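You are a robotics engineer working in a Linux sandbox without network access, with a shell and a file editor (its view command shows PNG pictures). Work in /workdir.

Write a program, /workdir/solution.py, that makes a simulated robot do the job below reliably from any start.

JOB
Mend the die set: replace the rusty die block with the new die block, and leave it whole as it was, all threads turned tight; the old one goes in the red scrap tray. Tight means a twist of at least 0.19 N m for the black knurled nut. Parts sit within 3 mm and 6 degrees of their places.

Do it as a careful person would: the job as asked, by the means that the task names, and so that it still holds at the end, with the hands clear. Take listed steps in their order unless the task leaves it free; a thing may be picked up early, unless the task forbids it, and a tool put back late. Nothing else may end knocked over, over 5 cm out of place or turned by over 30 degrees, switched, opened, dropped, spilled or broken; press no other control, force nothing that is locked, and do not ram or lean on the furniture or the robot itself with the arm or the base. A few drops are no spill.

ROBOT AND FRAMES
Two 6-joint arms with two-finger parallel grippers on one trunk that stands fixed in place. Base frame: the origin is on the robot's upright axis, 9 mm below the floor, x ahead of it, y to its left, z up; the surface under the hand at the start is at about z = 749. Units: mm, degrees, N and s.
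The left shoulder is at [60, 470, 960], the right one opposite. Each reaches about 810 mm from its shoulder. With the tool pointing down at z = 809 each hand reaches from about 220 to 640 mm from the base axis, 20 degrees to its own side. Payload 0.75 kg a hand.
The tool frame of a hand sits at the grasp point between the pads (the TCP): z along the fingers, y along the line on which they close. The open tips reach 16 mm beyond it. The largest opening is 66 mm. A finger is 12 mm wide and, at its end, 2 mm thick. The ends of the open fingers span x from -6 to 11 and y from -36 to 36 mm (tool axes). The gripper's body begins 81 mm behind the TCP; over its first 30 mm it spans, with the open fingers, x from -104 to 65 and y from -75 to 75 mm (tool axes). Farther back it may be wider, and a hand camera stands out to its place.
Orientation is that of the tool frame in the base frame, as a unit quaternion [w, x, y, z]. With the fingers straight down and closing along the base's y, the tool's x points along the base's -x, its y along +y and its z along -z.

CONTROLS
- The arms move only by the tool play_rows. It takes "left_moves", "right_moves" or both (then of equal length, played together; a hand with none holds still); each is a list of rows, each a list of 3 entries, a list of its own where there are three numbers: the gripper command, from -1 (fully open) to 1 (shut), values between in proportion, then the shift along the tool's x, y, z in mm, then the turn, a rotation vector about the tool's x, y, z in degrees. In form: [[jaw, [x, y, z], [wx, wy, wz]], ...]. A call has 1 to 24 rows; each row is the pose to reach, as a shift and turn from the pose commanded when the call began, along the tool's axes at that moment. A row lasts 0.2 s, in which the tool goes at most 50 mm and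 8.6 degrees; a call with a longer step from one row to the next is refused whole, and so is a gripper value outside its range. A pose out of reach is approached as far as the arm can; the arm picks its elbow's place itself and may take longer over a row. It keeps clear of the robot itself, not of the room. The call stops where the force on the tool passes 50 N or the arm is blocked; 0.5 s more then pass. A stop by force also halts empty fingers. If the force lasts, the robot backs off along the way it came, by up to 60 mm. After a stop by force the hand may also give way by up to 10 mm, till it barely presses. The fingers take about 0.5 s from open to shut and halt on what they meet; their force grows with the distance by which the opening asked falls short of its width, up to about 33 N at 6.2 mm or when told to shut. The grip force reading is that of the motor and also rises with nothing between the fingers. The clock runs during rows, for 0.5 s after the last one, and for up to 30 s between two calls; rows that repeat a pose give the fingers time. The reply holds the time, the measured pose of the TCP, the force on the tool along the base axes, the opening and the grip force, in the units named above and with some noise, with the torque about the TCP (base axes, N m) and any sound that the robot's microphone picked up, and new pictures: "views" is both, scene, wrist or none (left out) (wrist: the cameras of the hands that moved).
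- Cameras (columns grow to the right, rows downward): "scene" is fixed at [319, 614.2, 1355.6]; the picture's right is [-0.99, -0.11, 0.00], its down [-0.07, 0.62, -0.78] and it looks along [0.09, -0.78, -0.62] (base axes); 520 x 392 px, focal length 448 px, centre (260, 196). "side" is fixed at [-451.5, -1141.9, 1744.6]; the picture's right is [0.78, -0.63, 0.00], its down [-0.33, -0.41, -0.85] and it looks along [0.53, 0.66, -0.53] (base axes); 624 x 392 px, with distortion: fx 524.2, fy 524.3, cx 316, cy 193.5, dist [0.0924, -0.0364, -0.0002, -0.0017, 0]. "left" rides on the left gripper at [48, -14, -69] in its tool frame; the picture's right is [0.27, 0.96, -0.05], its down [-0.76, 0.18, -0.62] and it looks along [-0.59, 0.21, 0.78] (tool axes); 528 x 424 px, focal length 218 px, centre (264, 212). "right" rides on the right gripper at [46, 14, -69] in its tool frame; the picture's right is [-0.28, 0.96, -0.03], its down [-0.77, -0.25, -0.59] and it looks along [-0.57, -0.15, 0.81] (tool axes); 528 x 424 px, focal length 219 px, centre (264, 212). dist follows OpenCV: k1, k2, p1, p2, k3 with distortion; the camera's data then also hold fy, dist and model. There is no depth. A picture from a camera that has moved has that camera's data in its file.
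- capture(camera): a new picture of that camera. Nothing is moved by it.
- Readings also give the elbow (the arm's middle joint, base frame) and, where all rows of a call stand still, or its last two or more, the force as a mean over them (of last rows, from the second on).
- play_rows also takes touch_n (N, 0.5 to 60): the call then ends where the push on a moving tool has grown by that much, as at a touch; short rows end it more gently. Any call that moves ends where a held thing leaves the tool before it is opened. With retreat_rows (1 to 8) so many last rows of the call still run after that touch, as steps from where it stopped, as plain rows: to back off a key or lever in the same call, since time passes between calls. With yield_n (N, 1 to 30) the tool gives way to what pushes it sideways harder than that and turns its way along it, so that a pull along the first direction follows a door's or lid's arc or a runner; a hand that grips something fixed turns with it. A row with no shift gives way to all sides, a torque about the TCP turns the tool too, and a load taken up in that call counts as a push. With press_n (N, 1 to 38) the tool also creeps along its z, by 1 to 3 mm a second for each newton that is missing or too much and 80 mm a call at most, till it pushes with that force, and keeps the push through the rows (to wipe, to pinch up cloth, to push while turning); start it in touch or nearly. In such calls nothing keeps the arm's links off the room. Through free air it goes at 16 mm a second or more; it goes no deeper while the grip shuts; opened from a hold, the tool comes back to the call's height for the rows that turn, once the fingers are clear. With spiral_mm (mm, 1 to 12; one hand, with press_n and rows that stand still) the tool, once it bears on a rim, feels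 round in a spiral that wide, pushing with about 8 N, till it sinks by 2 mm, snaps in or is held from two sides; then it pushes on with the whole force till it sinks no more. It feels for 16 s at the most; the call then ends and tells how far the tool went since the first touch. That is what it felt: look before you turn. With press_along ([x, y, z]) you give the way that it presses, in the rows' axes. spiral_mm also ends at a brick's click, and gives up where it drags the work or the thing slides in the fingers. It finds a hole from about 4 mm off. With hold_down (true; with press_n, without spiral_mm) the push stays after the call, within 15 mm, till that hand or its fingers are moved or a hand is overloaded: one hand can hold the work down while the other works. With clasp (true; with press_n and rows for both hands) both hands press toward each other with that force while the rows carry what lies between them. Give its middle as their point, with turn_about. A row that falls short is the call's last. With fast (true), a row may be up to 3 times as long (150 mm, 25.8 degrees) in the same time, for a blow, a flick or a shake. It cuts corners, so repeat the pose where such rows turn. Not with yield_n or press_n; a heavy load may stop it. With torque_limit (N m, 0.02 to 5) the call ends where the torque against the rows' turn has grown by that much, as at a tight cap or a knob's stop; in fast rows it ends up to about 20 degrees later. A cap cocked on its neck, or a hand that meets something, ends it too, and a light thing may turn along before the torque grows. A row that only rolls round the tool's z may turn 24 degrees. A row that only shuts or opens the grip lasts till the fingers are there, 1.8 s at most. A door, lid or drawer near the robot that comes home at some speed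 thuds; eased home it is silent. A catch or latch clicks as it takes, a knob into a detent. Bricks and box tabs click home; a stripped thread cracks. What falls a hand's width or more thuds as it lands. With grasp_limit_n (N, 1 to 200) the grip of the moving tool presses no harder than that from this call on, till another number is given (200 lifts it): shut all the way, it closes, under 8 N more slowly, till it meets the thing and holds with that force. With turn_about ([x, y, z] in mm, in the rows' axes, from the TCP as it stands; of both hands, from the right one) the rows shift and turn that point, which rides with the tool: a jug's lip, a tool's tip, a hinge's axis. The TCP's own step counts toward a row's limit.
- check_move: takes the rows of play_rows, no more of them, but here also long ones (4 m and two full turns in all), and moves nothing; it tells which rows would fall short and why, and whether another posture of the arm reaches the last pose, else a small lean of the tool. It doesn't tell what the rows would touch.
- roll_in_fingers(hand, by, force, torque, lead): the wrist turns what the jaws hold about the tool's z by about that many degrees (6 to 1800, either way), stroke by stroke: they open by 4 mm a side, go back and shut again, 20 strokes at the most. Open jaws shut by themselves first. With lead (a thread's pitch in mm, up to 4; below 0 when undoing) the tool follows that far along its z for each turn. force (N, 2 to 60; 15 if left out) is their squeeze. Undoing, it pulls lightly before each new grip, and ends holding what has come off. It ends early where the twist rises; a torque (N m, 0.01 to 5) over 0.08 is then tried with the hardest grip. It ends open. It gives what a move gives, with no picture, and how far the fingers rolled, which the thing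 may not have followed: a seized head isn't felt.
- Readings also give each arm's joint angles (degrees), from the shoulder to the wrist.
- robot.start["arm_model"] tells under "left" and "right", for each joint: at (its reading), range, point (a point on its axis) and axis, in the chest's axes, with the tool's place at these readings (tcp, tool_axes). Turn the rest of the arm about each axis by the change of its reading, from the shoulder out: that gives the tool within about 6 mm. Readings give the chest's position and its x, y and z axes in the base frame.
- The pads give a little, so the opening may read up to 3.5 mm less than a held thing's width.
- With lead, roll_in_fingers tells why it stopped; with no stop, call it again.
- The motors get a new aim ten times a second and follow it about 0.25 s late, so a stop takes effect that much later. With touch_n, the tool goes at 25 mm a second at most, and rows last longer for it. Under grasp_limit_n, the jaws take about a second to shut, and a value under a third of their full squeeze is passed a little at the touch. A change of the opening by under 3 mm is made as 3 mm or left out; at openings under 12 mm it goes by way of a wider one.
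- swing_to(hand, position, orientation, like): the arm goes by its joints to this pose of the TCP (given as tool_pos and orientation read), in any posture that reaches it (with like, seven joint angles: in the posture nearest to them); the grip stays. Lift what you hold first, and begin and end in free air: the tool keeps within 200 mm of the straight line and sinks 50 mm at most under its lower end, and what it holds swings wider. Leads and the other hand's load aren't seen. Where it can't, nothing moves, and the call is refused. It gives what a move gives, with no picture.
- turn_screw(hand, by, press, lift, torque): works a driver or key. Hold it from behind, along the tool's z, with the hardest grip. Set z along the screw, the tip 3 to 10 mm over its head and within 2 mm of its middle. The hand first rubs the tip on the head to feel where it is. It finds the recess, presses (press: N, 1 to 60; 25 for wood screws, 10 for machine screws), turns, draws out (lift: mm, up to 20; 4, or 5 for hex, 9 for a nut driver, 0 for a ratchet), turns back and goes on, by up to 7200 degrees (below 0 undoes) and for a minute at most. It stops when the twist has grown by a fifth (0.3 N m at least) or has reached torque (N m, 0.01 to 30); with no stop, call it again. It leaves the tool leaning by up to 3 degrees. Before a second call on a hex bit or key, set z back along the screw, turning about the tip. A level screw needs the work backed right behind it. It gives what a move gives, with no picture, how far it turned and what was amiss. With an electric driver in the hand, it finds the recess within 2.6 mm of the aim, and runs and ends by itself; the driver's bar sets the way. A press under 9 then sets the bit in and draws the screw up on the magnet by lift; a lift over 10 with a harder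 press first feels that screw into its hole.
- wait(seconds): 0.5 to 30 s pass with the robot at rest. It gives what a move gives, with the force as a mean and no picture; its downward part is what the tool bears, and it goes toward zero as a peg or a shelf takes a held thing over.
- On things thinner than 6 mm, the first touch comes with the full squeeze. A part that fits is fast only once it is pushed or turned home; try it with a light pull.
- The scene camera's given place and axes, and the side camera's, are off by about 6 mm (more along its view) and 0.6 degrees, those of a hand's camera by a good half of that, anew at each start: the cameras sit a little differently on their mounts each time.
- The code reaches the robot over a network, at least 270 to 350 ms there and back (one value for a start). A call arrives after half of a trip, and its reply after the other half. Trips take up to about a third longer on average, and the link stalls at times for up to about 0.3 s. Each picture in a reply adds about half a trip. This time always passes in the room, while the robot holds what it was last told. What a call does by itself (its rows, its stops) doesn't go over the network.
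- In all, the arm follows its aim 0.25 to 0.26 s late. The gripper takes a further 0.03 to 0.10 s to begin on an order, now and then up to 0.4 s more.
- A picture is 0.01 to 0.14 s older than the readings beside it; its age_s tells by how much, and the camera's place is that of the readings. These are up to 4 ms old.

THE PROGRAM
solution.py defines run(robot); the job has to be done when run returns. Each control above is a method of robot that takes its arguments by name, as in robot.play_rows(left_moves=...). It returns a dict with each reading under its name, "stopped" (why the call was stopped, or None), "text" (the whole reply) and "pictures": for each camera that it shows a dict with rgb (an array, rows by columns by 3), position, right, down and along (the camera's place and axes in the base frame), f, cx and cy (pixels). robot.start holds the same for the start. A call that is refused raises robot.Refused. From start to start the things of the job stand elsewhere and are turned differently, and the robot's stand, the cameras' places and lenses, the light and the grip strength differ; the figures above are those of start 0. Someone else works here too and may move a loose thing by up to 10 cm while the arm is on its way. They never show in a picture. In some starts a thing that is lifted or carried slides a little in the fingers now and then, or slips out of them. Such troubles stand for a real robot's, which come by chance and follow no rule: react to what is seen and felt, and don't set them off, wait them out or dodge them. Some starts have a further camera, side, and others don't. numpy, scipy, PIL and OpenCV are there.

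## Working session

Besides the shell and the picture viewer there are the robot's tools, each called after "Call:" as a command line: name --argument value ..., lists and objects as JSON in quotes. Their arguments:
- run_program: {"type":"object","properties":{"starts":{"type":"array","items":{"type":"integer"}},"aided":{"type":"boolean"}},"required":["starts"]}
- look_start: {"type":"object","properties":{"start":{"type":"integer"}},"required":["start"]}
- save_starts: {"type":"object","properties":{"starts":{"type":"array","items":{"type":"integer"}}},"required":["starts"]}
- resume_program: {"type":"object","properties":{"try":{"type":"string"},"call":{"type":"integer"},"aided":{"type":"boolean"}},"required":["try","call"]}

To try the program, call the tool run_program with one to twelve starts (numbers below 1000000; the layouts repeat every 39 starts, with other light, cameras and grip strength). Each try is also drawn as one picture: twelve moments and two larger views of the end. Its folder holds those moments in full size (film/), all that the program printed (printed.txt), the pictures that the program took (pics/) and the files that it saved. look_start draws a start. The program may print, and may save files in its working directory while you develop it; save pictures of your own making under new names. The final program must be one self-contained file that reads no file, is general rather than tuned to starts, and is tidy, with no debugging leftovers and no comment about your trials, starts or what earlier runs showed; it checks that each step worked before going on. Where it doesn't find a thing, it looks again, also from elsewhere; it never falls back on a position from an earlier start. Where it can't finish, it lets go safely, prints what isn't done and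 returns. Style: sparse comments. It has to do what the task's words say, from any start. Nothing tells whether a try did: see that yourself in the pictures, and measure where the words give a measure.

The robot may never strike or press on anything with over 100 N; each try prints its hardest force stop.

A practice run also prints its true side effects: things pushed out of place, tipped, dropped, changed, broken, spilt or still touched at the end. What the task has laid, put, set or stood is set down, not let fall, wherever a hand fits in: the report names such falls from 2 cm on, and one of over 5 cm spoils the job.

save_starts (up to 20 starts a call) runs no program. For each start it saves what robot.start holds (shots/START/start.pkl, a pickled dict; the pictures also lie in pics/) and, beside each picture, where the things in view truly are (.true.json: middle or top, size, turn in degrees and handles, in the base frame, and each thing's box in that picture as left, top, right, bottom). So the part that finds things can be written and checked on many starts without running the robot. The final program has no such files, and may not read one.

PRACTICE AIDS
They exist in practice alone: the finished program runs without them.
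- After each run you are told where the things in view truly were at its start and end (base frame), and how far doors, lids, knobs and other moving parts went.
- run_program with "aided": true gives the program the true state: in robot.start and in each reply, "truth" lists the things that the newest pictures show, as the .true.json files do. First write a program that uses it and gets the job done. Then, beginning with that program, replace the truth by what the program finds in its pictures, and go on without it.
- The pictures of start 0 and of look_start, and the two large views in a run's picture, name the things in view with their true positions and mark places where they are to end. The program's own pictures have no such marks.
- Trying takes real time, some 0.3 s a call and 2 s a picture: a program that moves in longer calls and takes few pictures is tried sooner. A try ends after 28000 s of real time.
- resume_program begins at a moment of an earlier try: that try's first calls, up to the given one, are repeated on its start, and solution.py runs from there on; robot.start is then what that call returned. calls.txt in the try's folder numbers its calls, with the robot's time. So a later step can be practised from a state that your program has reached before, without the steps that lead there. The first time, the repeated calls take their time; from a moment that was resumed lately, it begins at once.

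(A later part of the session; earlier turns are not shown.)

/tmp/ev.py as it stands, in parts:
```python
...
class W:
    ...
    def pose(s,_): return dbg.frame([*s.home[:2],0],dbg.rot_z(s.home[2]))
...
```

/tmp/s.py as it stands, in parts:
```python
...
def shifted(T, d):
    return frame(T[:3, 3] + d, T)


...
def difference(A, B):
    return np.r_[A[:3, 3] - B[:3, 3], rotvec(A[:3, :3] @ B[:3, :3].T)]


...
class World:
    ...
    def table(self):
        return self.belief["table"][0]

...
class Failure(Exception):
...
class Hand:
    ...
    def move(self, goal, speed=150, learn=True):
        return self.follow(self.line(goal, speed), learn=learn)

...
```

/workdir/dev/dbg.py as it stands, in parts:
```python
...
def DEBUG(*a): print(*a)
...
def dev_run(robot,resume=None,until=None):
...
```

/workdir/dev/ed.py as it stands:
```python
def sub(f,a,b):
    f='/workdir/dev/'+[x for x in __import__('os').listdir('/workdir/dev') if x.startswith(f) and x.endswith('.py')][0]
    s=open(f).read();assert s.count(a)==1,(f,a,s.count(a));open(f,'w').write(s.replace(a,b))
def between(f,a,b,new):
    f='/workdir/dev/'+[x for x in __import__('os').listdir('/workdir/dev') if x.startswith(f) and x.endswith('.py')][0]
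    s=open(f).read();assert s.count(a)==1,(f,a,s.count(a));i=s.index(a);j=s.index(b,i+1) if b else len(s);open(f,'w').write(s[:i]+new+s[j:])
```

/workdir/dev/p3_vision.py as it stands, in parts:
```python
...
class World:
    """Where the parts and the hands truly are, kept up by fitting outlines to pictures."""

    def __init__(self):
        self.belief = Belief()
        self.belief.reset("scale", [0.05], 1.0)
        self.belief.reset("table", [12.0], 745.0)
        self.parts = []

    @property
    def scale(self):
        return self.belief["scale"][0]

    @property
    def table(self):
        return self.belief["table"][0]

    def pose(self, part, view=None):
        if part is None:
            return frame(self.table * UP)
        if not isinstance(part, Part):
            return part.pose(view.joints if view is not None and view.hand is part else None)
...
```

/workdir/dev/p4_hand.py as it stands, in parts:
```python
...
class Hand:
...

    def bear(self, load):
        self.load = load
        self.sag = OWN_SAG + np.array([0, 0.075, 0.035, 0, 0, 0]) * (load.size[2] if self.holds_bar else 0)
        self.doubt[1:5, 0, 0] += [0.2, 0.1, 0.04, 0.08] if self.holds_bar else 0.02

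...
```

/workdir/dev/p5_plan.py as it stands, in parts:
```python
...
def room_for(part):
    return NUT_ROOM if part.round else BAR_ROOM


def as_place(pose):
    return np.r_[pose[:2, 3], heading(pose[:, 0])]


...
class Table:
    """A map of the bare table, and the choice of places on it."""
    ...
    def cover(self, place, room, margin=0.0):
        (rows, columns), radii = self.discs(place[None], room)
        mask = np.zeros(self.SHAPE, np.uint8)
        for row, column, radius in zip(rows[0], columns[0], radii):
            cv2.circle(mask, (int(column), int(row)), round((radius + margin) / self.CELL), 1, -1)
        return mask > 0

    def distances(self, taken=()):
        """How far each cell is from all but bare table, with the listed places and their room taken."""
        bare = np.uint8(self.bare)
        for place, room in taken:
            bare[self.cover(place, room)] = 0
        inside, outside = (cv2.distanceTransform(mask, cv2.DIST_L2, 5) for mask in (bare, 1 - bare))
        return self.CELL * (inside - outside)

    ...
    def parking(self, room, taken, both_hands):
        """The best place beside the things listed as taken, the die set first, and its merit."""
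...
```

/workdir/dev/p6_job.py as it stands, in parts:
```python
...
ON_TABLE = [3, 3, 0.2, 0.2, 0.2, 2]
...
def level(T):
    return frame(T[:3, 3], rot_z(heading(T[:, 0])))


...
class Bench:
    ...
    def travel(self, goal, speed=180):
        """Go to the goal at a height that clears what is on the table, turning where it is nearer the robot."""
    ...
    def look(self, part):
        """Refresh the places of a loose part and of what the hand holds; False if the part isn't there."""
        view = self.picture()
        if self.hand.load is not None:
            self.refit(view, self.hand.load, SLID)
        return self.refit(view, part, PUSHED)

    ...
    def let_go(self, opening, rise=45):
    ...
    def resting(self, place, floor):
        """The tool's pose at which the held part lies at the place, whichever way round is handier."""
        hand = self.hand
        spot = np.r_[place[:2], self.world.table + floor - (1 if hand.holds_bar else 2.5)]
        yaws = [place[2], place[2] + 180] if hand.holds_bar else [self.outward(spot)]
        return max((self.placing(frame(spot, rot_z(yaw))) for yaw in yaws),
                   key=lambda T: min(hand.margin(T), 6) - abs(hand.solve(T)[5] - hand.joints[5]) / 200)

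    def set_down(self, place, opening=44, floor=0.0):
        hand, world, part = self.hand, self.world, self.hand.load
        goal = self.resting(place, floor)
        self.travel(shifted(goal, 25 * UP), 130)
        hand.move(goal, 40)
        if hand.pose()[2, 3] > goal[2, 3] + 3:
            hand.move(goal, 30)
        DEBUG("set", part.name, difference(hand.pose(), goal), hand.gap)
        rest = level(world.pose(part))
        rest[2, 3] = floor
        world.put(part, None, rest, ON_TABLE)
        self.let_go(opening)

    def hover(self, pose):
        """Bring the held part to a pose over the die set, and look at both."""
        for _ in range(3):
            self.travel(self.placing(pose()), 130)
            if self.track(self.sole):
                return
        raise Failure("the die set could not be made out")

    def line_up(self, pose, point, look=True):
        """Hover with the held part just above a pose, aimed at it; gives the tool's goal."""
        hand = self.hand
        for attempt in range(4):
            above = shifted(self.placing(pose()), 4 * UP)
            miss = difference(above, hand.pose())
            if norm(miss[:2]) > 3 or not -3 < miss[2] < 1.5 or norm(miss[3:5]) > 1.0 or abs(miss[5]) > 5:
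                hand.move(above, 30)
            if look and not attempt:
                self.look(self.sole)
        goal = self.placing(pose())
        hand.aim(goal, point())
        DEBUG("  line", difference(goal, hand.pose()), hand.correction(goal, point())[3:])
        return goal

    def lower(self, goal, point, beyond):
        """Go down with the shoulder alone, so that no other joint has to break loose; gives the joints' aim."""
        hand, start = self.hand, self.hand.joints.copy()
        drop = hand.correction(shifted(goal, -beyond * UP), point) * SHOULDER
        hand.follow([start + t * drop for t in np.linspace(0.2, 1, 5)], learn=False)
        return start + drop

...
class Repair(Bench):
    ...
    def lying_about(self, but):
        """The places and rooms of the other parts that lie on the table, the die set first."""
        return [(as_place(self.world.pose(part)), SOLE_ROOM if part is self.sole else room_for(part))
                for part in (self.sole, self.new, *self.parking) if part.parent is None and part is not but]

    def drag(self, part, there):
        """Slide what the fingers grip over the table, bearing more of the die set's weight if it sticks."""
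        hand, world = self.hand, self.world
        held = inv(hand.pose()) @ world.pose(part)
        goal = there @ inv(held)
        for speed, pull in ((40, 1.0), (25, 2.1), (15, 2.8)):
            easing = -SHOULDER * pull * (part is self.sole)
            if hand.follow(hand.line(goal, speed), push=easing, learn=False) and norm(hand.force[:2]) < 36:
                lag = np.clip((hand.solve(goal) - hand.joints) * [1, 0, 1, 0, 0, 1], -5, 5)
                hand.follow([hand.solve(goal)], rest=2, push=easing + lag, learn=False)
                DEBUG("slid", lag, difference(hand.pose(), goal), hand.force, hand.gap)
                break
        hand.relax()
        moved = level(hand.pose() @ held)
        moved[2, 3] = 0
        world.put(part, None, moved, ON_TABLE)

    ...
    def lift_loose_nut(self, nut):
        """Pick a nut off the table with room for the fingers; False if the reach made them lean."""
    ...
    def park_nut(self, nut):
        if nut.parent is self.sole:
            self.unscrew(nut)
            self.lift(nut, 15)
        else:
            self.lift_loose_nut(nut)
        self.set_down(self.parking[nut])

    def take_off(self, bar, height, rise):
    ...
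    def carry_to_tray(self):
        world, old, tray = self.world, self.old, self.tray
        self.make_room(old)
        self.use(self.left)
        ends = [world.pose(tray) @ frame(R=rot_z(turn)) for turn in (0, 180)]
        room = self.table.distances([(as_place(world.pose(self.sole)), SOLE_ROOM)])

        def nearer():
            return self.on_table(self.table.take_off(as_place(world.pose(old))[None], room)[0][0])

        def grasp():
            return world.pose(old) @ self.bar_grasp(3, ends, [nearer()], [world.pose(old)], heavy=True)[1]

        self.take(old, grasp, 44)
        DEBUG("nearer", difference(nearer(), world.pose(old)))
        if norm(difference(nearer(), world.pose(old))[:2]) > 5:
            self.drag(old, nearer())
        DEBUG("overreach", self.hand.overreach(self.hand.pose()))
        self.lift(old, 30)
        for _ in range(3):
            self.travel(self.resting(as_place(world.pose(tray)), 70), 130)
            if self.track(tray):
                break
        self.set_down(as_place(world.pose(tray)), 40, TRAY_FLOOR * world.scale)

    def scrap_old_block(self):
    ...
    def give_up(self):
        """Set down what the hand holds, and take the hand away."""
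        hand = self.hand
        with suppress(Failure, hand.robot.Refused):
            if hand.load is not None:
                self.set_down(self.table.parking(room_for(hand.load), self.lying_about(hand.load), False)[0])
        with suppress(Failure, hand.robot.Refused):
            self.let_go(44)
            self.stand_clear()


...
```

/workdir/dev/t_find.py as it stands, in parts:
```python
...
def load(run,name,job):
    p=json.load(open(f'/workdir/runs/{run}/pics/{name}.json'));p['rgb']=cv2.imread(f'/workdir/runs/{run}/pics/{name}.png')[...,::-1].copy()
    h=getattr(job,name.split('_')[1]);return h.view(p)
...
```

View /tmp/m.png

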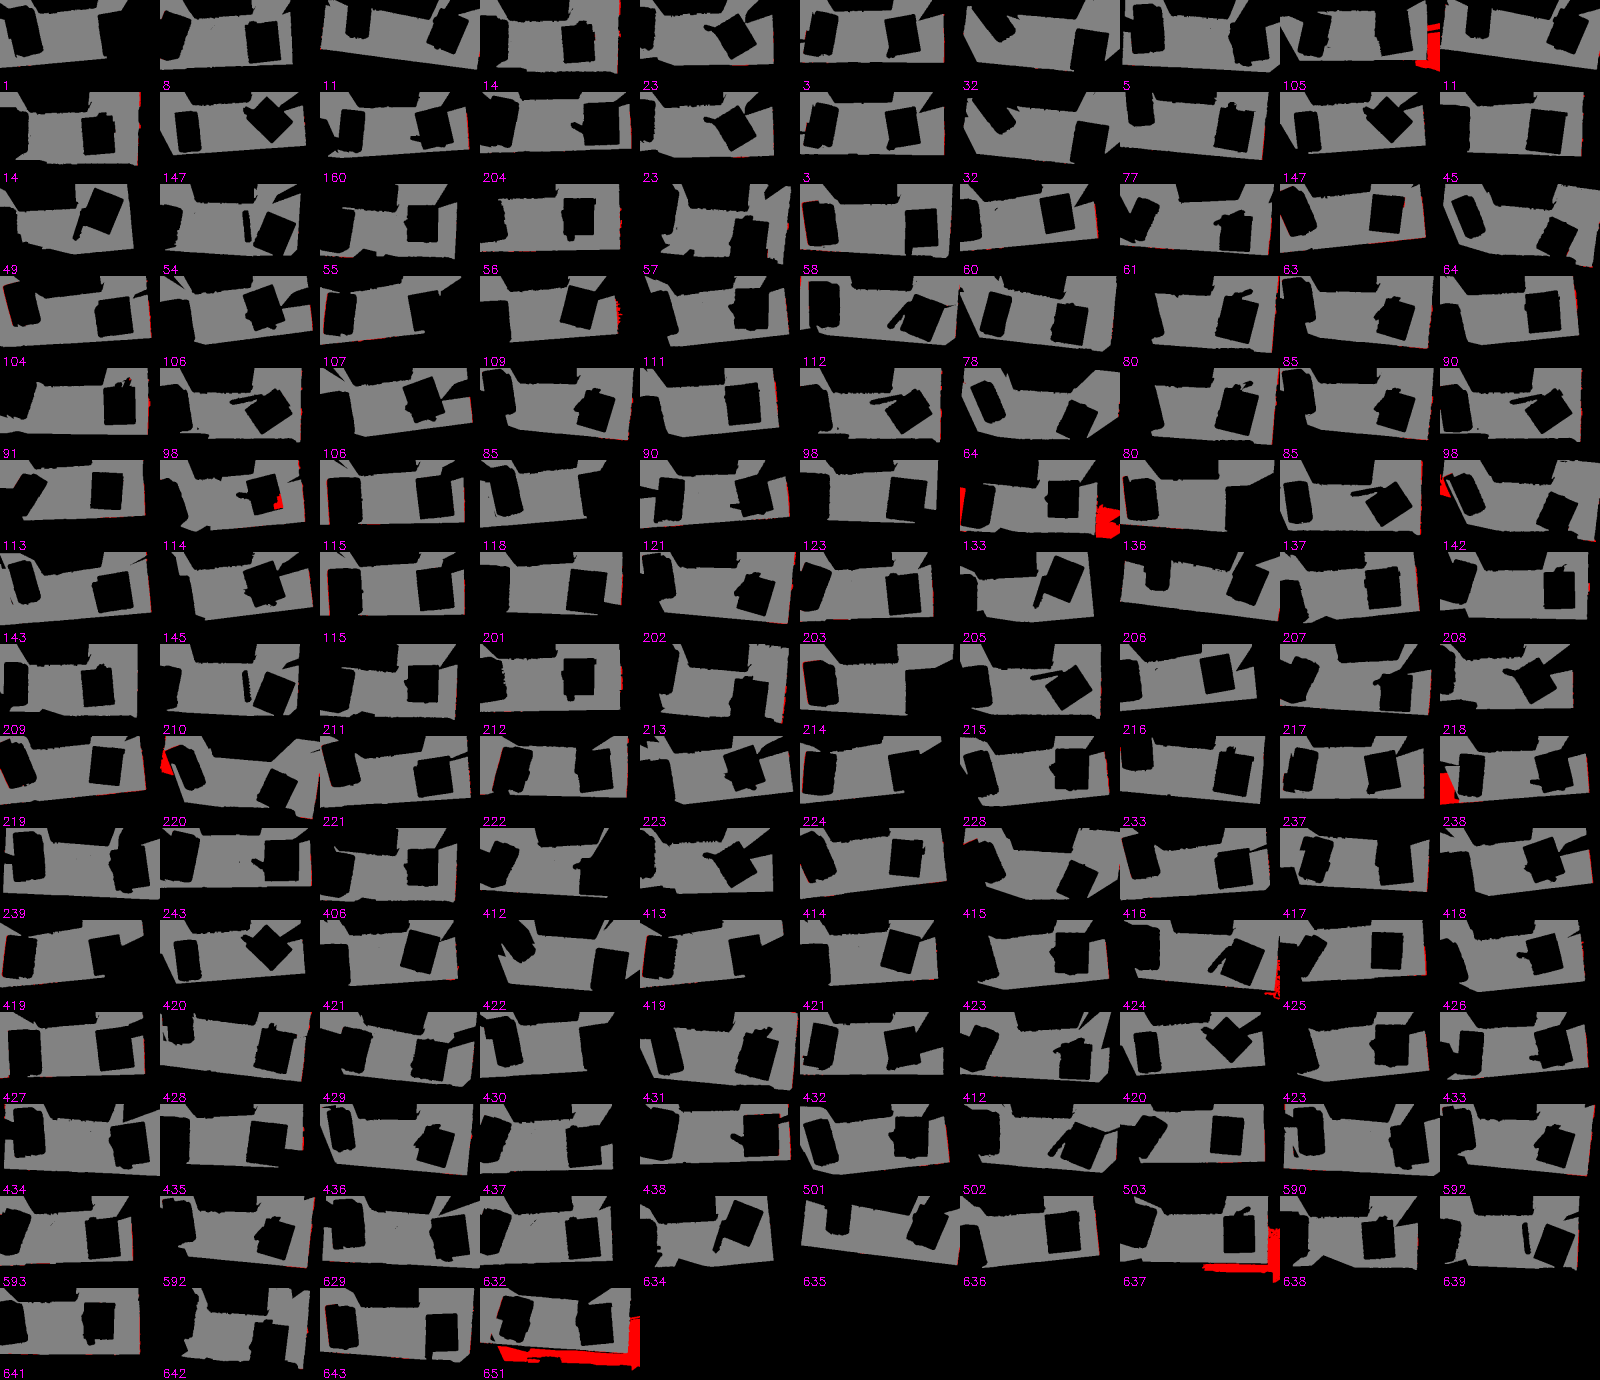

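```bash
cd /workdir/dev && cat > /tmp/e.py <<'E'
from ed import *
between('p6',"    def set_down(self, place","    def hover(self, pose):",'''    def lands(self, goal):
        """Lower the held part to the goal and press on a little; False if nothing bears it."""
        hand = self.hand
        hand.move(goal, 40)
        for depth in (5, 11):
            hand.move(shifted(goal, -depth * UP), 30, learn=False)
            DEBUG("set", hand.load.name, difference(hand.pose(), goal), hand.gap, hand.force)
            if hand.pose()[2, 3] > goal[2, 3] - depth + 3.5:
                return True
        return False

    def set_down(self, place, opening=44, floor=0.0):
        """Put the held part down at the place; False, with the part still held, if there is nothing under it."""
        world, part, goal = self.world, self.hand.load, self.resting(place, floor)
        self.travel(shifted(goal, 25 * UP), 130)
        if not self.lands(goal):
            return False
        rest = level(world.pose(part))
        rest[2, 3] = floor
        world.put(part, None, rest, ON_TABLE)
        self.let_go(opening)
        return True

''')
sub('p6','''    def drag(self, part, there):''','''    def new_parking(self, part):
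        reserved = [(place, room_for(other)) for other, place in self.parking.items() if other is not part]
        self.parking[part], _ = self.table.parking(room_for(part), self.lying_about(part) + reserved, part is self.old)

    def park(self, part):
        """Set the held part down at its parking place, choosing another if the table isn't felt there."""
        for _ in range(5):
            if self.set_down(self.parking[part]):
                return
            DEBUG("MOVED: no table", self.parking[part])
            self.table.rule_out(self.parking[part])
            self.new_parking(part)
        raise Failure(f"no place was found for the {part.name}")

    def drag(self, part, there):''')
sub('p6','''            self.lift_loose_nut(nut)
        self.set_down(self.parking[nut])''','''            self.lift_loose_nut(nut)
        self.park(nut)''')
sub('p6','''        self.look(self.sole)
        self.set_down(place)''','''        self.look(self.sole)
        self.park(bar)''')
sub('p6','''            self.set_down(self.parking[nut])
''','''            self.park(nut)
''')
sub('p6','''        self.set_down(as_place(world.pose(tray)), 40, TRAY_FLOOR * world.scale)
''','''        if not self.set_down(as_place(world.pose(tray)), 40, TRAY_FLOOR * world.scale):
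            raise Failure("the floor of the scrap tray was not felt")
''')
sub('p6','''                self.set_down(self.table.parking(room_for(hand.load), self.lying_about(hand.load), False)[0])
''','''                self.new_parking(hand.load)
                self.park(hand.load)
''')
sub('p5','''    def distances(self, taken=()):''','''    def rule_out(self, place):
        self.bare &= ~self.cover(place, NUT_ROOM, 50)
        self.empty = self.distances()

    def distances(self, taken=()):''')
E
PYTHONPATH=. python /tmp/e.py; grep -n "set_down\|def hover" p6_job.py; sed -n '/def lands/,/def line_up/p' p6_job.py
cd /workdir; cat > solution.py <<'E'
import sys; sys.path.insert(0,'/workdir/dev')
def run(robot):
    import dbg; dbg.Table.TINT_SPREAD=(.16,.16); dbg.dev_run(robot)
E
```

```text
335:    def set_down(self, place, opening=44, floor=0.0):
347:    def hover(self, pose):
464:            if self.set_down(self.parking[part]):
816:        if not self.set_down(as_place(world.pose(tray)), 40, TRAY_FLOOR * world.scale):
    def lands(self, goal):
        """Lower the held part to the goal and press on a little; False if nothing bears it."""
        hand = self.hand
        hand.move(goal, 40)
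        for depth in (5, 11):
            hand.move(shifted(goal, -depth * UP), 30, learn=False)
            DEBUG("set", hand.load.name, difference(hand.pose(), goal), hand.gap, hand.force)
            if hand.pose()[2, 3] > goal[2, 3] - depth + 3.5:
                return True
        return False

    def set_down(self, place, opening=44, floor=0.0):
        """Put the held part down at the place; False, with the part still held, if there is nothing under it."""
        world, part, goal = self.world, self.hand.load, self.resting(place, floor)
        self.travel(shifted(goal, 25 * UP), 130)
        if not self.lands(goal):
            return False
        rest = level(world.pose(part))
        rest[2, 3] = floor
        world.put(part, None, rest, ON_TABLE)
        self.let_go(opening)
        return True

    def hover(self, pose):
        """Bring the held part to a pose over the die set, and look at both."""
        for _ in range(3):
            self.travel(self.placing(pose()), 130)
            if self.track(self.sole):
                return
        raise Failure("the die set could not be made out")

    def line_up(self, pose, point, look=True):
```

Call:
run_program --starts '[651]'

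```text
start 651: the program ran to its end; ended at 622 s after 378 calls; force stops 0; side effects: ds nut1 on the floor; picture: runs/051_start651/film.png
truly, at the start (base frame, mm): die set sole middle [398.0, -84.0, 773.0], turned -108.0 degrees; new die block middle [575.0, -329.0, 763.0], turned 177.0 degrees; punch pin middle [432.0, 22.0, 771.0], turned -108.0 degrees; punch pin middle [398.0, -84.0, 771.0], turned -108.0 degrees; blue retainer middle [398.0, -84.0, 792.0], turned -108.0 degrees; black knurled nut middle [415.0, -31.0, 805.0], turned 150.0 degrees; black knurled nut middle [381.0, -137.0, 806.0], turned 50.0 degrees; rusty die block middle [398.0, -84.0, 762.0], turned -108.0 degrees; red scrap tray top [490.0, 143.0, 749.0], turned -105.0 degrees; red scrap tray middle [490.0, 143.0, 762.0], turned -105.0 degrees; spares board middle [474.0, -436.0, 755.0], turned -83.0 degrees; die set leaflet middle [765.0, -93.0, 877.0], turned -93.0 degrees
truly, at the end (base frame, mm): die set sole middle [406.0, -131.0, 773.0], turned -106.0 degrees; new die block middle [406.0, -131.0, 762.0], turned -106.0 degrees; punch pin middle [437.0, -24.0, 771.0], turned -48.0 degrees; punch pin middle [406.0, -131.0, 771.0], turned -97.0 degrees; blue retainer middle [407.0, -131.0, 792.0], turned -106.0 degrees; black knurled nut middle [119.0, -395.0, 12.0], turned 72.0 degrees; black knurled nut middle [517.0, -247.0, 752.0], turned 11.0 degrees; rusty die block middle [342.0, -56.0, 752.0], turned -97.0 degrees; red scrap tray top [490.0, 143.0, 749.0], turned -105.0 degrees; spares board middle [474.0, -436.0, 755.0], turned -83.0 degrees; red scrap tray middle [490.0, 143.0, 762.0], turned -105.0 degrees
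FAILED screw_nuts_on 374 Failure('the nut was not found')
```

```bash
cd /workdir && grep -n "^set\|parking\|TEXT\|MOVED\|DROPPED" runs/051_start651/log.txt | cut -c1-220; grep -n "lands\|set_down" runs/051_start651/trace.txt | head -20 | cut -c1-300
```

```text
18:parking [array([348.08, -61.7 , -97.18]), array([ 497.3 , -157.02, -111.73]), array([ 235.2 , -233.1 ,  -25.79]), array([ 523.66, -252.76,   45.3 ])] -401.2764201400625
32:set nut [-0.73 -1.19 -2.46 -0.2   0.31  0.16] 25.0 [-1.1  0.3  4.4]
33:set nut [-0.73 -1.19 -2.46 -0.2   0.31  0.16] 25.0 [-0.7 -0.1  6. ]
34:  TEXT 92 heard: thud
45:set nut [ 1.47  0.72  2.71  0.31 -0.37 -0.18] 25.0 [-8.5 -5.  13.8]
51:set retainer [ 2.52  2.6   0.9   0.2  -0.32 -0.1 ] 22.0 [-13.9  -9.2   8.4]
54:  TEXT 166 stopped in row 6 (right hand): the held thing left the tool; the commanded pose is now the measured one
57:DROPPED 166 [ 418.74 -129.24  849.72]
72:set rusty die block [ 0.91  0.64  0.83  0.1  -0.27 -0.2 ] 22.6 [ 0.6 -0.1  7.8]
73:88 r n4 j1.0 p [ 229.  -235.4  762.1] q [ 53.4  18.9 132.3   2.4  31.4   1.1] q-c [ 0.16 -0.32 -0.41  0.02  0.61  0.21] sag [0.   0.45 0.   0.   0.1  0.  ] g 25.0 32.8 F [-1.0, 0.7, 4.7] M [-0.33, 0.19, 0.06] follow<move<lands<set_down
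74:89 r n2 j1.0 p [ 230.  -235.2  761.2] q [ 53.2  19.  132.4   2.6  30.9   0.6] q-c [-0.01 -1.13  0.07  0.29  1.07 -0.48] sag [0.   0.45 0.   0.   0.1  0.  ] g 25.0 32.9 F [-1.1, 0.3, 4.4] M [-0.33, 0.27, 0.03] follow<move<lands<set_down
76:90 r n3 j1.0 p [ 230.  -235.2  761.2] q [ 53.2  19.  132.4   2.6  30.9   0.6] q-c [-0.21 -2.29  0.42  0.29  2.22 -0.7 ] sag [0.   0.45 0.   0.   0.1  0.  ] g 25.0 32.6 F [-0.7, -0.1, 6.0] M [-0.35, 0.19, 0.05] follow<move<lands<set_down
78:91 r n1 j1.0 p [ 228.  -237.7  766.5] q [ 53.2  18.  132.5   2.5  32.6   0.8] q-c [ 0.   -0.6   0.1  -0.08  1.81  0.21] sag [0.   0.45 0.   0.   0.1  0.  ] g 25.0 32.7 F [3.8, 6.0, -8.4] M [0.3, -0.24, 0.01] follow<relax<let_go<set_down
79:92 r n3 j-0.3 p [ 228.8 -238.4  767. ] q [ 52.8  17.9 132.5   3.   32.7  -0. ] q-c [-0.37 -0.7   0.12  0.34  1.91 -0.63] sag [0.   0.45 0.   0.   0.1  0.  ] g 43.9 0.1 F [4.4, 6.5, -10.1] M [0.26, -0.23, -0.04] grip<let_go<set_down<park
80:93 r n4 j-0.3 p [ 227.1 -239.8  821.7] q [ 52.7   7.9 131.5   2.7  43.8   0.1] q-c [-0.11 -0.37  0.4  -0.05  1.9  -0.24] sag [0.   0.45 0.   0.   0.1  0.  ] g 43.9 0.2 F [-1.3, -1.5, -8.3] M [0.32, -0.2, -0.04] follow<move<let_go<set_down
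118:135 r n5 j1.0 p [ 518.1 -250.1  765. ] q [24.9 46.4 75.6  2.3 59.3  1.2] q-c [ 0.01 -0.86 -0.42  0.19  0.65 -0.07] sag [0.   0.45 0.   0.   0.1  0.  ] g 25.0 32.7 F [-3.7, -0.9, 8.2] M [-0.15, 0.32, -0.04] follow<move<lands<set_down
119:136 r n3 j1.0 p [ 519.4 -249.3  764.9] q [24.9 46.4 75.7  2.3 58.8  1.5] q-c [-0.13 -1.44 -0.36  0.21  0.71 -0.17] sag [0.   0.45 0.   0.   0.1  0.  ] g 25.0 32.9 F [-8.5, -5.0, 13.8] M [-0.11, 0.37, 0.03] follow<move<lands<set_down
120:137 r n1 j1.0 p [ 520.  -249.1  765. ] q [24.9 46.4 75.7  2.1 58.6  1.7] q-c [ 0.06  0.43  0.02 -0.19 -0.1   0.15] sag [0.   0.45 0.   0.   0.1  0.  ] g 25.0 32.8 F [-7.1, -3.4, 0.7] M [0.22, -0.34, -0.02] follow<relax<let_go<set_down
121:138 r n3 j-0.3 p [ 520.1 -249.4  765. ] q [25.  46.4 75.7  2.  58.6  1.8] q-c [ 0.06  0.44 -0.   -0.32 -0.06  0.23] sag [0.   0.45 0.   0.   0.1  0.  ] g 43.9 0.1 F [-8.2, -4.1, -1.1] M [0.25, -0.29, -0.06] grip<let_go<set_down<park
122:139 r n4 j-0.3 p [ 520.4 -250.   807.3] q [25.  42.1 74.9  1.6 63.8  2. ] q-c [ 0.01  1.75  0.45 -0.35 -0.39  0.21] sag [0.   0.45 0.   0.   0.1  0.  ] g 43.9 0.1 F [-1.6, -1.0, -7.1] M [0.24, -0.28, -0.03] follow<move<let_go<set_down
134:153 r n5 j1.0 p [ 491.5 -150.6  762.9] q [ 35.8  52.3  64.1   2.1  65.2 -30.9] q-c [ 0.16 -0.71 -0.13 -0.02  0.48  0.39] sag [-0.03  0.52  0.14  0.02 -0.12 -0.04] g 22.0 32.9 F [-6.6, -4.1, 6.9] M [-0.29, 0.33, -0.04] follow<move<lands<set_down
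135:154 r n3 j1.0 p [ 495.5 -147.7  762.6] q [ 35.8  52.9  63.    2.2  65.  -31. ] q-c [ 0.16 -0.75 -0.44 -0.17  1.    0.38] sag [-0.01  0.44  0.17 -0.06  0.03  0.01] g 22.0 32.8 F [-13.9, -9.2, 8.4] M [-0.4, 0.32, 0.01] follow<move<lands<set_down
136:155 r n1 j1.0 p [ 496.4 -147.   764.8] q [ 35.7  52.8  62.7   2.3  65.3 -31.1] q-c [-0.04  0.38 -0.32  0.11  0.37 -0.07] sag [0.   0.45 0.   0.   0.1  0.  ] g 22.0 33.0 F [-12.4, -9.4, 0.3] M [0.2, -0.26, -0.02] follow<relax<let_go<set_down
137:156 r n3 j-0.3 p [ 496.5 -147.   765. ] q [ 35.7  52.8  62.7   2.3  65.3 -31.1] q-c [-0.04  0.37 -0.35  0.11  0.41 -0.08] sag [0.   0.45 0.   0.   0.1  0.  ] g 43.9 0.0 F [-0.2, -0.3, 1.2] M [-0.03, 0.07, 0.01] grip<let_go<set_down<park
138:157 r n4 j-0.3 p [ 496.  -146.9  807. ] q [ 35.8  49.1  61.4   2.2  70.7 -31.1] q-c [ 0.03  1.92  0.16 -0.07 -0.02 -0.  ] sag [0.   0.45 0.   0.   0.1  0.  ] g 43.9 0.1 F [-1.5, -2.5, -6.0] M [0.26, -0.28, 0.04] follow<move<let_go<set_down
169:195 r n5 j1.0 p [343.  -57.9 764.3] q [ 54.8  45.   78.6   2.1  57.6 -26.2] q-c [-0.1  -0.25  0.17 -0.31 -0.03  0.25] sag [-0.03  0.96  0.6  -0.23 -0.37  0.08] g 22.6 33.2 F [1.5, -0.8, -1.1] M [-0.17, 0.28, 0.0] follow<move<lands<set_down
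170:196 r n2 j1.0 p [343.5 -57.2 764.2] q [ 54.8  45.   78.6   2.   57.4 -26.1] q-c [-0.01 -0.83  0.11 -0.53  0.38  0.63] sag [-0.03  0.93  0.58 -0.28 -0.32  0.19] g 22.6 33.1 F [0.6, -0.1, 7.8] M [-0.46, 0.42, 0.03] follow<move<lands<set_down
171:197 r n1 j1.0 p [343.5 -57.1 764.1] q [ 54.9  45.   78.6   2.   57.4 -26.1] q-c [ 0.01  0.48 -0.03  0.    0.1   0.01] sag [0.   0.45 0.   0.   0.1  0.  ] g 22.6 33.0 F [3.4, 5.6, 1.6] M [0.11, 0.08, 0.03] follow<relax<let_go<set_down
172:198 r n3 j-0.3 p [343.6 -57.1 764.1] q [ 54.8  45.1  78.5   2.   57.4 -26.1] q-c [-0.    0.48 -0.05 -0.    0.11 -0.  ] sag [0.   0.45 0.   0.   0.1  0.  ] g 43.6 0.0 F [4.9, 6.5, -1.9] M [0.01, 0.1, -0.06] grip<let_go<set_down<park
```

```bash
cd /workdir && sed -n 72,78p runs/051_start651/trace.txt | cut -c1-420; grep -h '!!' runs/04[1-8]_*/trace.txt | sed 's/[0-9.]\+/N/g' | cut -c1-230 | sort | uniq -c | sort -rn | head
```

```text
87 r n4 j1.0 p [ 228.7 -236.1  786.8] q [ 53.4  14.2 132.3   2.   36.1   1.2] q-c [ 0.19 -0.45 -0.1  -0.34  0.33  0.36] sag [0.   0.45 0.   0.   0.1  0.  ] g 25.0 33.3 F [0.7, 2.6, 5.0] M [-0.33, 0.19, 0.02] follow<move<go<travel
88 r n4 j1.0 p [ 229.  -235.4  762.1] q [ 53.4  18.9 132.3   2.4  31.4   1.1] q-c [ 0.16 -0.32 -0.41  0.02  0.61  0.21] sag [0.   0.45 0.   0.   0.1  0.  ] g 25.0 32.8 F [-1.0, 0.7, 4.7] M [-0.33, 0.19, 0.06] follow<move<lands<set_down
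89 r n2 j1.0 p [ 230.  -235.2  761.2] q [ 53.2  19.  132.4   2.6  30.9   0.6] q-c [-0.01 -1.13  0.07  0.29  1.07 -0.48] sag [0.   0.45 0.   0.   0.1  0.  ] g 25.0 32.9 F [-1.1, 0.3, 4.4] M [-0.33, 0.27, 0.03] follow<move<lands<set_down
   !! None | ["right hand out of reach, approached as far as the arm can: row 1 (row 1: the arm would meet the robot's body; short by 4.0 mm and 1.0 degrees)"]
90 r n3 j1.0 p [ 230.  -235.2  761.2] q [ 53.2  19.  132.4   2.6  30.9   0.6] q-c [-0.21 -2.29  0.42  0.29  2.22 -0.7 ] sag [0.   0.45 0.   0.   0.1  0.  ] g 25.0 32.6 F [-0.7, -0.1, 6.0] M [-0.35, 0.19, 0.05] follow<move<lands<set_down
   !! None | ["right hand out of reach, approached as far as the arm can: row 2 (row 2: the arm would meet the robot's body; short by 6.0 mm and 0.0 degrees)"]
91 r n1 j1.0 p [ 228.  -237.7  766.5] q [ 53.2  18.  132.5   2.5  32.6   0.8] q-c [ 0.   -0.6   0.1  -0.08  1.81  0.21] sag [0.   0.45 0.   0.   0.1  0.  ] g 25.0 32.7 F [3.8, 6.0, -8.4] M [0.3, -0.24, 0.01] follow<relax<let_go<set_down
     10    !! stopped in row N (right hand): the held thing left the tool; the commanded pose is now the measured one | []
      4    !! stopped in row N (left hand): the held thing left the tool; the commanded pose is now the measured one | []
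      1    !! stopped in row N (right hand): the arm was blocked; the commanded pose is now the measured one | []
```

```bash
cd /workdir/dev && cat > /tmp/e.py <<'E'
from ed import *
sub('p6','''        for depth in (5, 11):
            hand.move(shifted(goal, -depth * UP), 30, learn=False)
''','''        for depth in (7, 13):
            self.lower(goal, TIP_Z * UP, depth)
''')
sub('p6','''            if hand.pose()[2, 3] > goal[2, 3] - depth + 3.5:
                return True
''','''            if hand.pose()[2, 3] > goal[2, 3] - depth + 4.5:
                return not hand.fell_short
''')
sub('p4','''    def bear(self, load):''','''    @property
    def fell_short(self):
        return "out of reach" in self.reply["text"]

    def bear(self, load):''')
E
PYTHONPATH=. python /tmp/e.py
```

```text
(no output)
```

Call:
run_program --starts '[651]'

```text
start 651: the program crashed; ended at 181 s after 95 calls; force stops 0; side effects: ds nut1 is still touched; picture: runs/052_start651/film.png
truly, at the start (base frame, mm): die set sole middle [398.0, -84.0, 773.0], turned -108.0 degrees; new die block middle [575.0, -329.0, 763.0], turned 177.0 degrees; punch pin middle [432.0, 22.0, 771.0], turned -108.0 degrees; punch pin middle [398.0, -84.0, 771.0], turned -108.0 degrees; blue retainer middle [398.0, -84.0, 792.0], turned -108.0 degrees; black knurled nut middle [415.0, -31.0, 805.0], turned 150.0 degrees; black knurled nut middle [381.0, -137.0, 806.0], turned 50.0 degrees; rusty die block middle [398.0, -84.0, 762.0], turned -108.0 degrees; red scrap tray top [490.0, 143.0, 749.0], turned -105.0 degrees; red scrap tray middle [490.0, 143.0, 762.0], turned -105.0 degrees; spares board middle [474.0, -436.0, 755.0], turned -83.0 degrees; die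 set leaflet middle [765.0, -93.0, 877.0], turned -93.0 degrees
truly, at the end (base frame, mm): die set sole middle [421.0, -160.0, 773.0], turned -111.0 degrees; new die block middle [575.0, -329.0, 763.0], turned 177.0 degrees; punch pin middle [461.0, -56.0, 771.0], turned -111.0 degrees; punch pin middle [421.0, -160.0, 771.0], turned -111.0 degrees; punch pin middle [381.0, -264.0, 771.0], turned -111.0 degrees; blue retainer middle [421.0, -161.0, 792.0], turned -111.0 degrees; black knurled nut middle [227.0, -229.0, 749.0], turned 70.0 degrees; black knurled nut middle [401.0, -212.0, 806.0], turned 47.0 degrees; rusty die block middle [421.0, -160.0, 762.0], turned -111.0 degrees; red scrap tray top [490.0, 143.0, 749.0], turned -105.0 degrees; spares board middle [474.0, -436.0, 755.0], turned -83.0 degrees; red scrap tray middle [490.0, 143.0, 762.0], turned -105.0 degrees
ile "/workdir/dev/p6_job.py", line 583, in park_nut
    self.park(nut)
    ~~~~~~~~~^^^^^
  File "/workdir/dev/p6_job.py", line 468, in park
    self.new_parking(part)
    ~~~~~~~~~~~~~~~~^^^^^^
  File "/workdir/dev/p6_job.py", line 459, in new_parking
    self.parking[part], _ = self.table.parking(room_for(part), self.lying_about(part) + reserved, part is self.old)
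                                                               ~~~~~~~~~~~~~~~~^^^^^^
  File "/workdir/dev/p6_job.py", line 454, in lying_about
    return [(as_place(self.world.pose(part)), SOLE_ROOM if part is self.sole else room_for(part))
                      ~~~~~~~~~~~~~~~^^^^^^
  File "/workdir/dev/p3_vision.py", line 186, in pose
    local = nudge(part.origin, self.belief[part])
                               ~~~~~~~~~~~^^^^^^
  File "/workdir/dev/p3_vision.py", line 106, in __getitem__
    return self.x[self.slots[key]]
                  ~~~~~~~~~~^^^^^
KeyError: <dbg.Part object at 0x7fa913e41810>

During handling of the above exception, another exception occurred:

Traceback (most recent call last):
  File "solution.py", line 3, in run
    import dbg; dbg.Table.TINT_SPREAD=(.16,.16); dbg.dev_run(robot)
                                                 ~~~~~~~~~~~^^^^^^^
  File "/workdir/dev/dbg.py", line 61, in dev_run
    if not until: job.give_up()
                  ~~~~~~~~~~~^^
  File "/workdir/dev/p6_job.py", line 846, in give_up
    self.new_parking(hand.load)
    ~~~~~~~~~~~~~~~~^^^^^^^^^^^
  File "/workdir/dev/p6_job.py", line 459, in new_parking
    self.parking[part], _ = self.table.parking(room_for(part), self.lying_about(part) + reserved, part is self.old)
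                                                               ~~~~~~~~~~~~~~~~^^^^^^
  File "/workdir/dev/p6_job.py", line 454, in lying_about
    return [(as_place(self.world.pose(part)), SOLE_ROOM if part is self.sole else room_for(part))
                      ~~~~~~~~~~~~~~~^^^^^^
  File "/workdir/dev/p3_vision.py", line 186, in pose
    local = nudge(part.origin, self.belief[part])
                               ~~~~~~~~~~~^^^^^^
  File "/workdir/dev/p3_vision.py", line 106, in __getitem__
    return self.x[self.slots[key]]
                  ~~~~~~~~~~^^^^^
KeyError: <dbg.Part object at 0x7fa913e41810>
```

```bash
cd /workdir && grep -n "^set\|parking\|TEXT\|MOVED\|DROPPED" runs/052_start651/log.txt | cut -c1-220; grep -n "lands\|set_down\|!!" runs/052_start651/trace.txt | head -40 | cut -c1-110,150-290
```

```text
18:parking [array([351.62, -63.21,  87.39]), array([ 518.2 , -167.71, -119.11]), array([ 235.42, -229.83,  -95.1 ]), array([ 535.56, -258.33,   10.76])] -342.32004259193434
32:set nut [-0.67 -0.95 -1.6  -0.25  0.32 -0.27] 25.0 [-1.4 -2.   5.6]
33:MOVED: no table [ 235.42 -229.83  -95.1 ]
51:    self.new_parking(part)
53:  File "/workdir/dev/p6_job.py", line 459, in new_parking
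54:    self.parking[part], _ = self.table.parking(room_for(part), self.lying_about(part) + reserved, part is self.old)
79:94 r n4 j1.0 p [ 231.2 -231.7  762.5] q [ 53.3  19.  131.8   2.8  31.1   0.4] q-c [-0.24 -0.57 -0.35  0.41 .1  0.  ] g 25.0 32.7 F [1.8, 1.7, 4.5] M [-0.24, 0.27, -0.04] follow<move<lands<set_down
80:95 r n6 j1.0 p [ 230.4 -232.5  760.6] q [ 53.4  19.4 131.8   2.7  31.2   0.5] q-c [ 0.06 -1.49 -0.07 -0.08 .1  0.  ] g 25.0 32.8 F [-1.4, -2.0, 5.6] M [-0.22, 0.25, -0.1] follow<lower<lands<set_down
81:   !! None | ["right hand out of reach, approached as far as the arm can: row 3 (row 3: the arm would meet .0 degrees)"]
```

```bash
cd /workdir/dev && sed -n '/^class World/,/def riders/p' p3_vision.py; cat > /tmp/e.py <<'E'
from ed import *
sub('p6','''                for part in (self.sole, self.new, *self.parking) if part.parent is None and part is not but]''',
'''                for part in (self.sole, self.new, *self.parking)
                if part in self.world.parts and part.parent is None and part is not but]''')
sub('p6','''        with suppress(Failure, hand.robot.Refused):
            if hand.load''','''        with suppress(Exception):
            if hand.load''')
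sub('p6','''        with suppress(Failure, hand.robot.Refused):
            self.let_go''','''        with suppress(Exception):
            self.let_go''')
E
PYTHONPATH=. python /tmp/e.py
```

```text
class World:
    """Where the parts and the hands truly are, kept up by fitting outlines to pictures."""

    def __init__(self):
        self.belief = Belief()
        self.belief.reset("scale", [0.05], 1.0)
        self.belief.reset("table", [12.0], 745.0)
        self.parts = []

    @property
    def scale(self):
        return self.belief["scale"][0]

    @property
    def table(self):
        return self.belief["table"][0]

    def pose(self, part, view=None):
        if part is None:
            return frame(self.table * UP)
        if not isinstance(part, Part):
            return part.pose(view.joints if view is not None and view.hand is part else None)
        local = nudge(part.origin, self.belief[part])
        if isinstance(part.parent, Part):
            local[:3, 3] *= self.scale
        return self.pose(part.parent, view) @ local

    def point(self, part, local):
        return apply(self.pose(part), self.scale * np.asarray(local, float))

    def put(self, part, parent, origin, spread):
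        """Place a part anew; an origin on another part is in nominal mm."""
        part.parent, part.origin = parent, origin
        self.belief.reset(part, spread)
        if part not in self.parts:
            self.parts.append(part)

    def snapshot(self):
        return self.belief.snapshot(), {part: (part.parent, part.origin) for part in self.parts}

    def restore(self, snapshot):
        self.belief.restore(snapshot[0])
        for part, (parent, origin) in snapshot[1].items():
            part.parent, part.origin = parent, origin

    def hand_over(self, part, parent, spread):
        self.put(part, parent, inv(self.pose(parent)) @ self.pose(part), spread)

    def seat(self, part, x, z):
        """The pose of a seat on the long axis of a part."""
        return frame(self.point(part, [x, 0, z]), self.pose(part))

    def camera(self, view):
        return view.hand.pose(view.joints) @ view.hand.mount

    def to_camera(self, view, part):
        return inv(self.camera(view)) @ self.pose(part, view) @ np.diag([self.scale] * 3 + [1])

    def unknowns(self, view, part):
        keys = ["scale", "table"] + view.hand.errors
        while isinstance(part, Part):
            keys.append(part)
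            part = part.parent
        keys += part.errors if part else []
        return np.unique(np.concatenate([self.belief.slots[key] for key in keys]))

    def visible(self, view, part, transforms):
        """Yields each outline of the part with its unhidden points and their pixels, normals and edges."""
        T = transforms[part]
        for outline in part.outlines:
            points, tangents, within, edges = outline.solid.edges(inv(T)[:3, 3], outline.top_only)
            at, normals = view.outward(T, points, tangents, within)
            depth = apply(T, points)[:, 2]
            ok = view.shows(at) & (depth > 25)
            points, at, normals, edges, depth = points[ok], at[ok], normals[ok], edges[ok], depth[ok]
            rays = view.rays(np.vstack([at - 1.5 * normals, at + 1.5 * normals]))
            nearest = np.full(len(rays), np.inf)
            for other, S in transforms.items() if len(at) else ():
                back = inv(S)
                for solid in other.solids:
                    if solid is not outline.solid and not (other is part and outline.hole):
                        nearest = np.minimum(nearest, solid.hit(back[:3, 3], rays @ back[:3, :3].T + 1e-12))
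            ok = nearest.reshape(2, -1).min(0) > 0.98 * depth
            if ok.any():
                yield outline, points[ok], at[ok], normals[ok], edges[ok]

    def measure(self, view, parts, used, spread, shrink, farthest):
        """Yields, outline by outline, the edge offsets found and how they depend on the used unknowns."""
        transforms = {part: self.to_camera(view, part) for part in self.parts}
        for part in parts:
            own = self.unknowns(view, part)
            outlines = list(self.visible(view, part, transforms))
            if outlines:
                T, dT = self.belief.jacobian(lambda: self.to_camera(view, part), own)
            for outline, points, at, normals, edges in outlines:
                seen = apply(T, points)
                zoom = view.f / seen[:, 2]
                slope = np.c_[normals, -(normals * seen[:, :2]).sum(1) / seen[:, 2]] * zoom[:, None]
                J = np.zeros((len(at), len(used)))
                J[:, np.searchsorted(used, own)] = np.einsum(
                    "ni,ijk,nj->nk", slope, dT[:3], np.c_[points, np.ones(len(at))], optimize=True)
                doubt = np.minimum(2.5 * np.sqrt((J @ spread * J).sum(1)), farthest * zoom)
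                bias = np.hypot(0.15, outline.off * zoom)
                reach = np.maximum(1.5 + 2 * bias, shrink * np.minimum(doubt, 24))
                offset, strength = view.steps(at, normals, outline.tones, reach)
                yield (part, at), J, np.where(strength > 2.5, offset, np.inf), reach, bias, edges

    def fit(self, view, parts, farthest=25):
        """Update the belief from the parts' outlines; gives how well each part matched."""
        belief = self.belief
        prior, P = belief.snapshot()
        used = np.unique(np.concatenate([self.unknowns(view, part) for part in parts]))
        spread = P[np.ix_(used, used)]
        weight, found = inv(spread), {part: Match() for part in parts}
        for shrink in (1, 0.6, 0.3, 0.15, 0, 0):
            measured = list(zip(*self.measure(view, parts, used, spread, shrink, farthest)))
            if not measured:
                belief.restore((prior, P))
                return found
            J, miss, reach, bias = map(np.concatenate, measured[1:5])
            edges = np.concatenate([16 * i + numbers for i, numbers in enumerate(measured[5])])
            step, narrowed = robust_step(J, miss, np.maximum(0.35, reach / 7), bias, edges,
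                                         weight, (prior - belief.x)[used])
            belief.x[used] += step
        good = np.split(abs(miss - J @ step) < 0.45 + 2.2 * bias, np.cumsum([len(m) for m in measured[2]]))
        for (part, at), numbers, ok in zip(measured[0], measured[5], good):
            found[part].add(ok, numbers >= CROSS_EDGE)
            found[part].marks.append((at, ok))  # DEV
        gain = P[:, used] @ weight
        belief.x = prior + gain @ (belief.x - prior)[used]
        P = P - gain @ (spread - narrowed) @ gain.T
        belief.P = (P + P.T) / 2
        return found

    def riders(self, part):
```

Call:
run_program --starts '[651]'

```text
start 651: the program ran to its end; ended at 995 s after 607 calls; force stops 0; side effects: none; picture: runs/053_start651/film.png
truly, at the start (base frame, mm): die set sole middle [398.0, -84.0, 773.0], turned -108.0 degrees; new die block middle [575.0, -329.0, 763.0], turned 177.0 degrees; punch pin middle [432.0, 22.0, 771.0], turned -108.0 degrees; punch pin middle [398.0, -84.0, 771.0], turned -108.0 degrees; blue retainer middle [398.0, -84.0, 792.0], turned -108.0 degrees; black knurled nut middle [415.0, -31.0, 805.0], turned 150.0 degrees; black knurled nut middle [381.0, -137.0, 806.0], turned 50.0 degrees; rusty die block middle [398.0, -84.0, 762.0], turned -108.0 degrees; red scrap tray top [490.0, 143.0, 749.0], turned -105.0 degrees; red scrap tray middle [490.0, 143.0, 762.0], turned -105.0 degrees; spares board middle [474.0, -436.0, 755.0], turned -83.0 degrees; die set leaflet middle [765.0, -93.0, 877.0], turned -93.0 degrees
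truly, at the end (base frame, mm): die set sole middle [402.0, -90.0, 773.0], turned -106.0 degrees; new die block middle [402.0, -90.0, 762.0], turned -106.0 degrees; punch pin middle [433.0, 17.0, 771.0], turned -113.0 degrees; punch pin middle [402.0, -90.0, 771.0], turned -106.0 degrees; blue retainer middle [402.0, -90.0, 792.0], turned -106.0 degrees; black knurled nut middle [417.0, -37.0, 804.0], turned 25.0 degrees; black knurled nut middle [386.0, -144.0, 804.0], turned -35.0 degrees; rusty die block middle [493.0, 143.0, 756.0], turned -16.0 degrees; red scrap tray top [491.0, 143.0, 749.0], turned -106.0 degrees; spares board middle [474.0, -436.0, 755.0], turned -83.0 degrees; red scrap tray middle [491.0, 143.0, 762.0], turned -106.0 degrees
```

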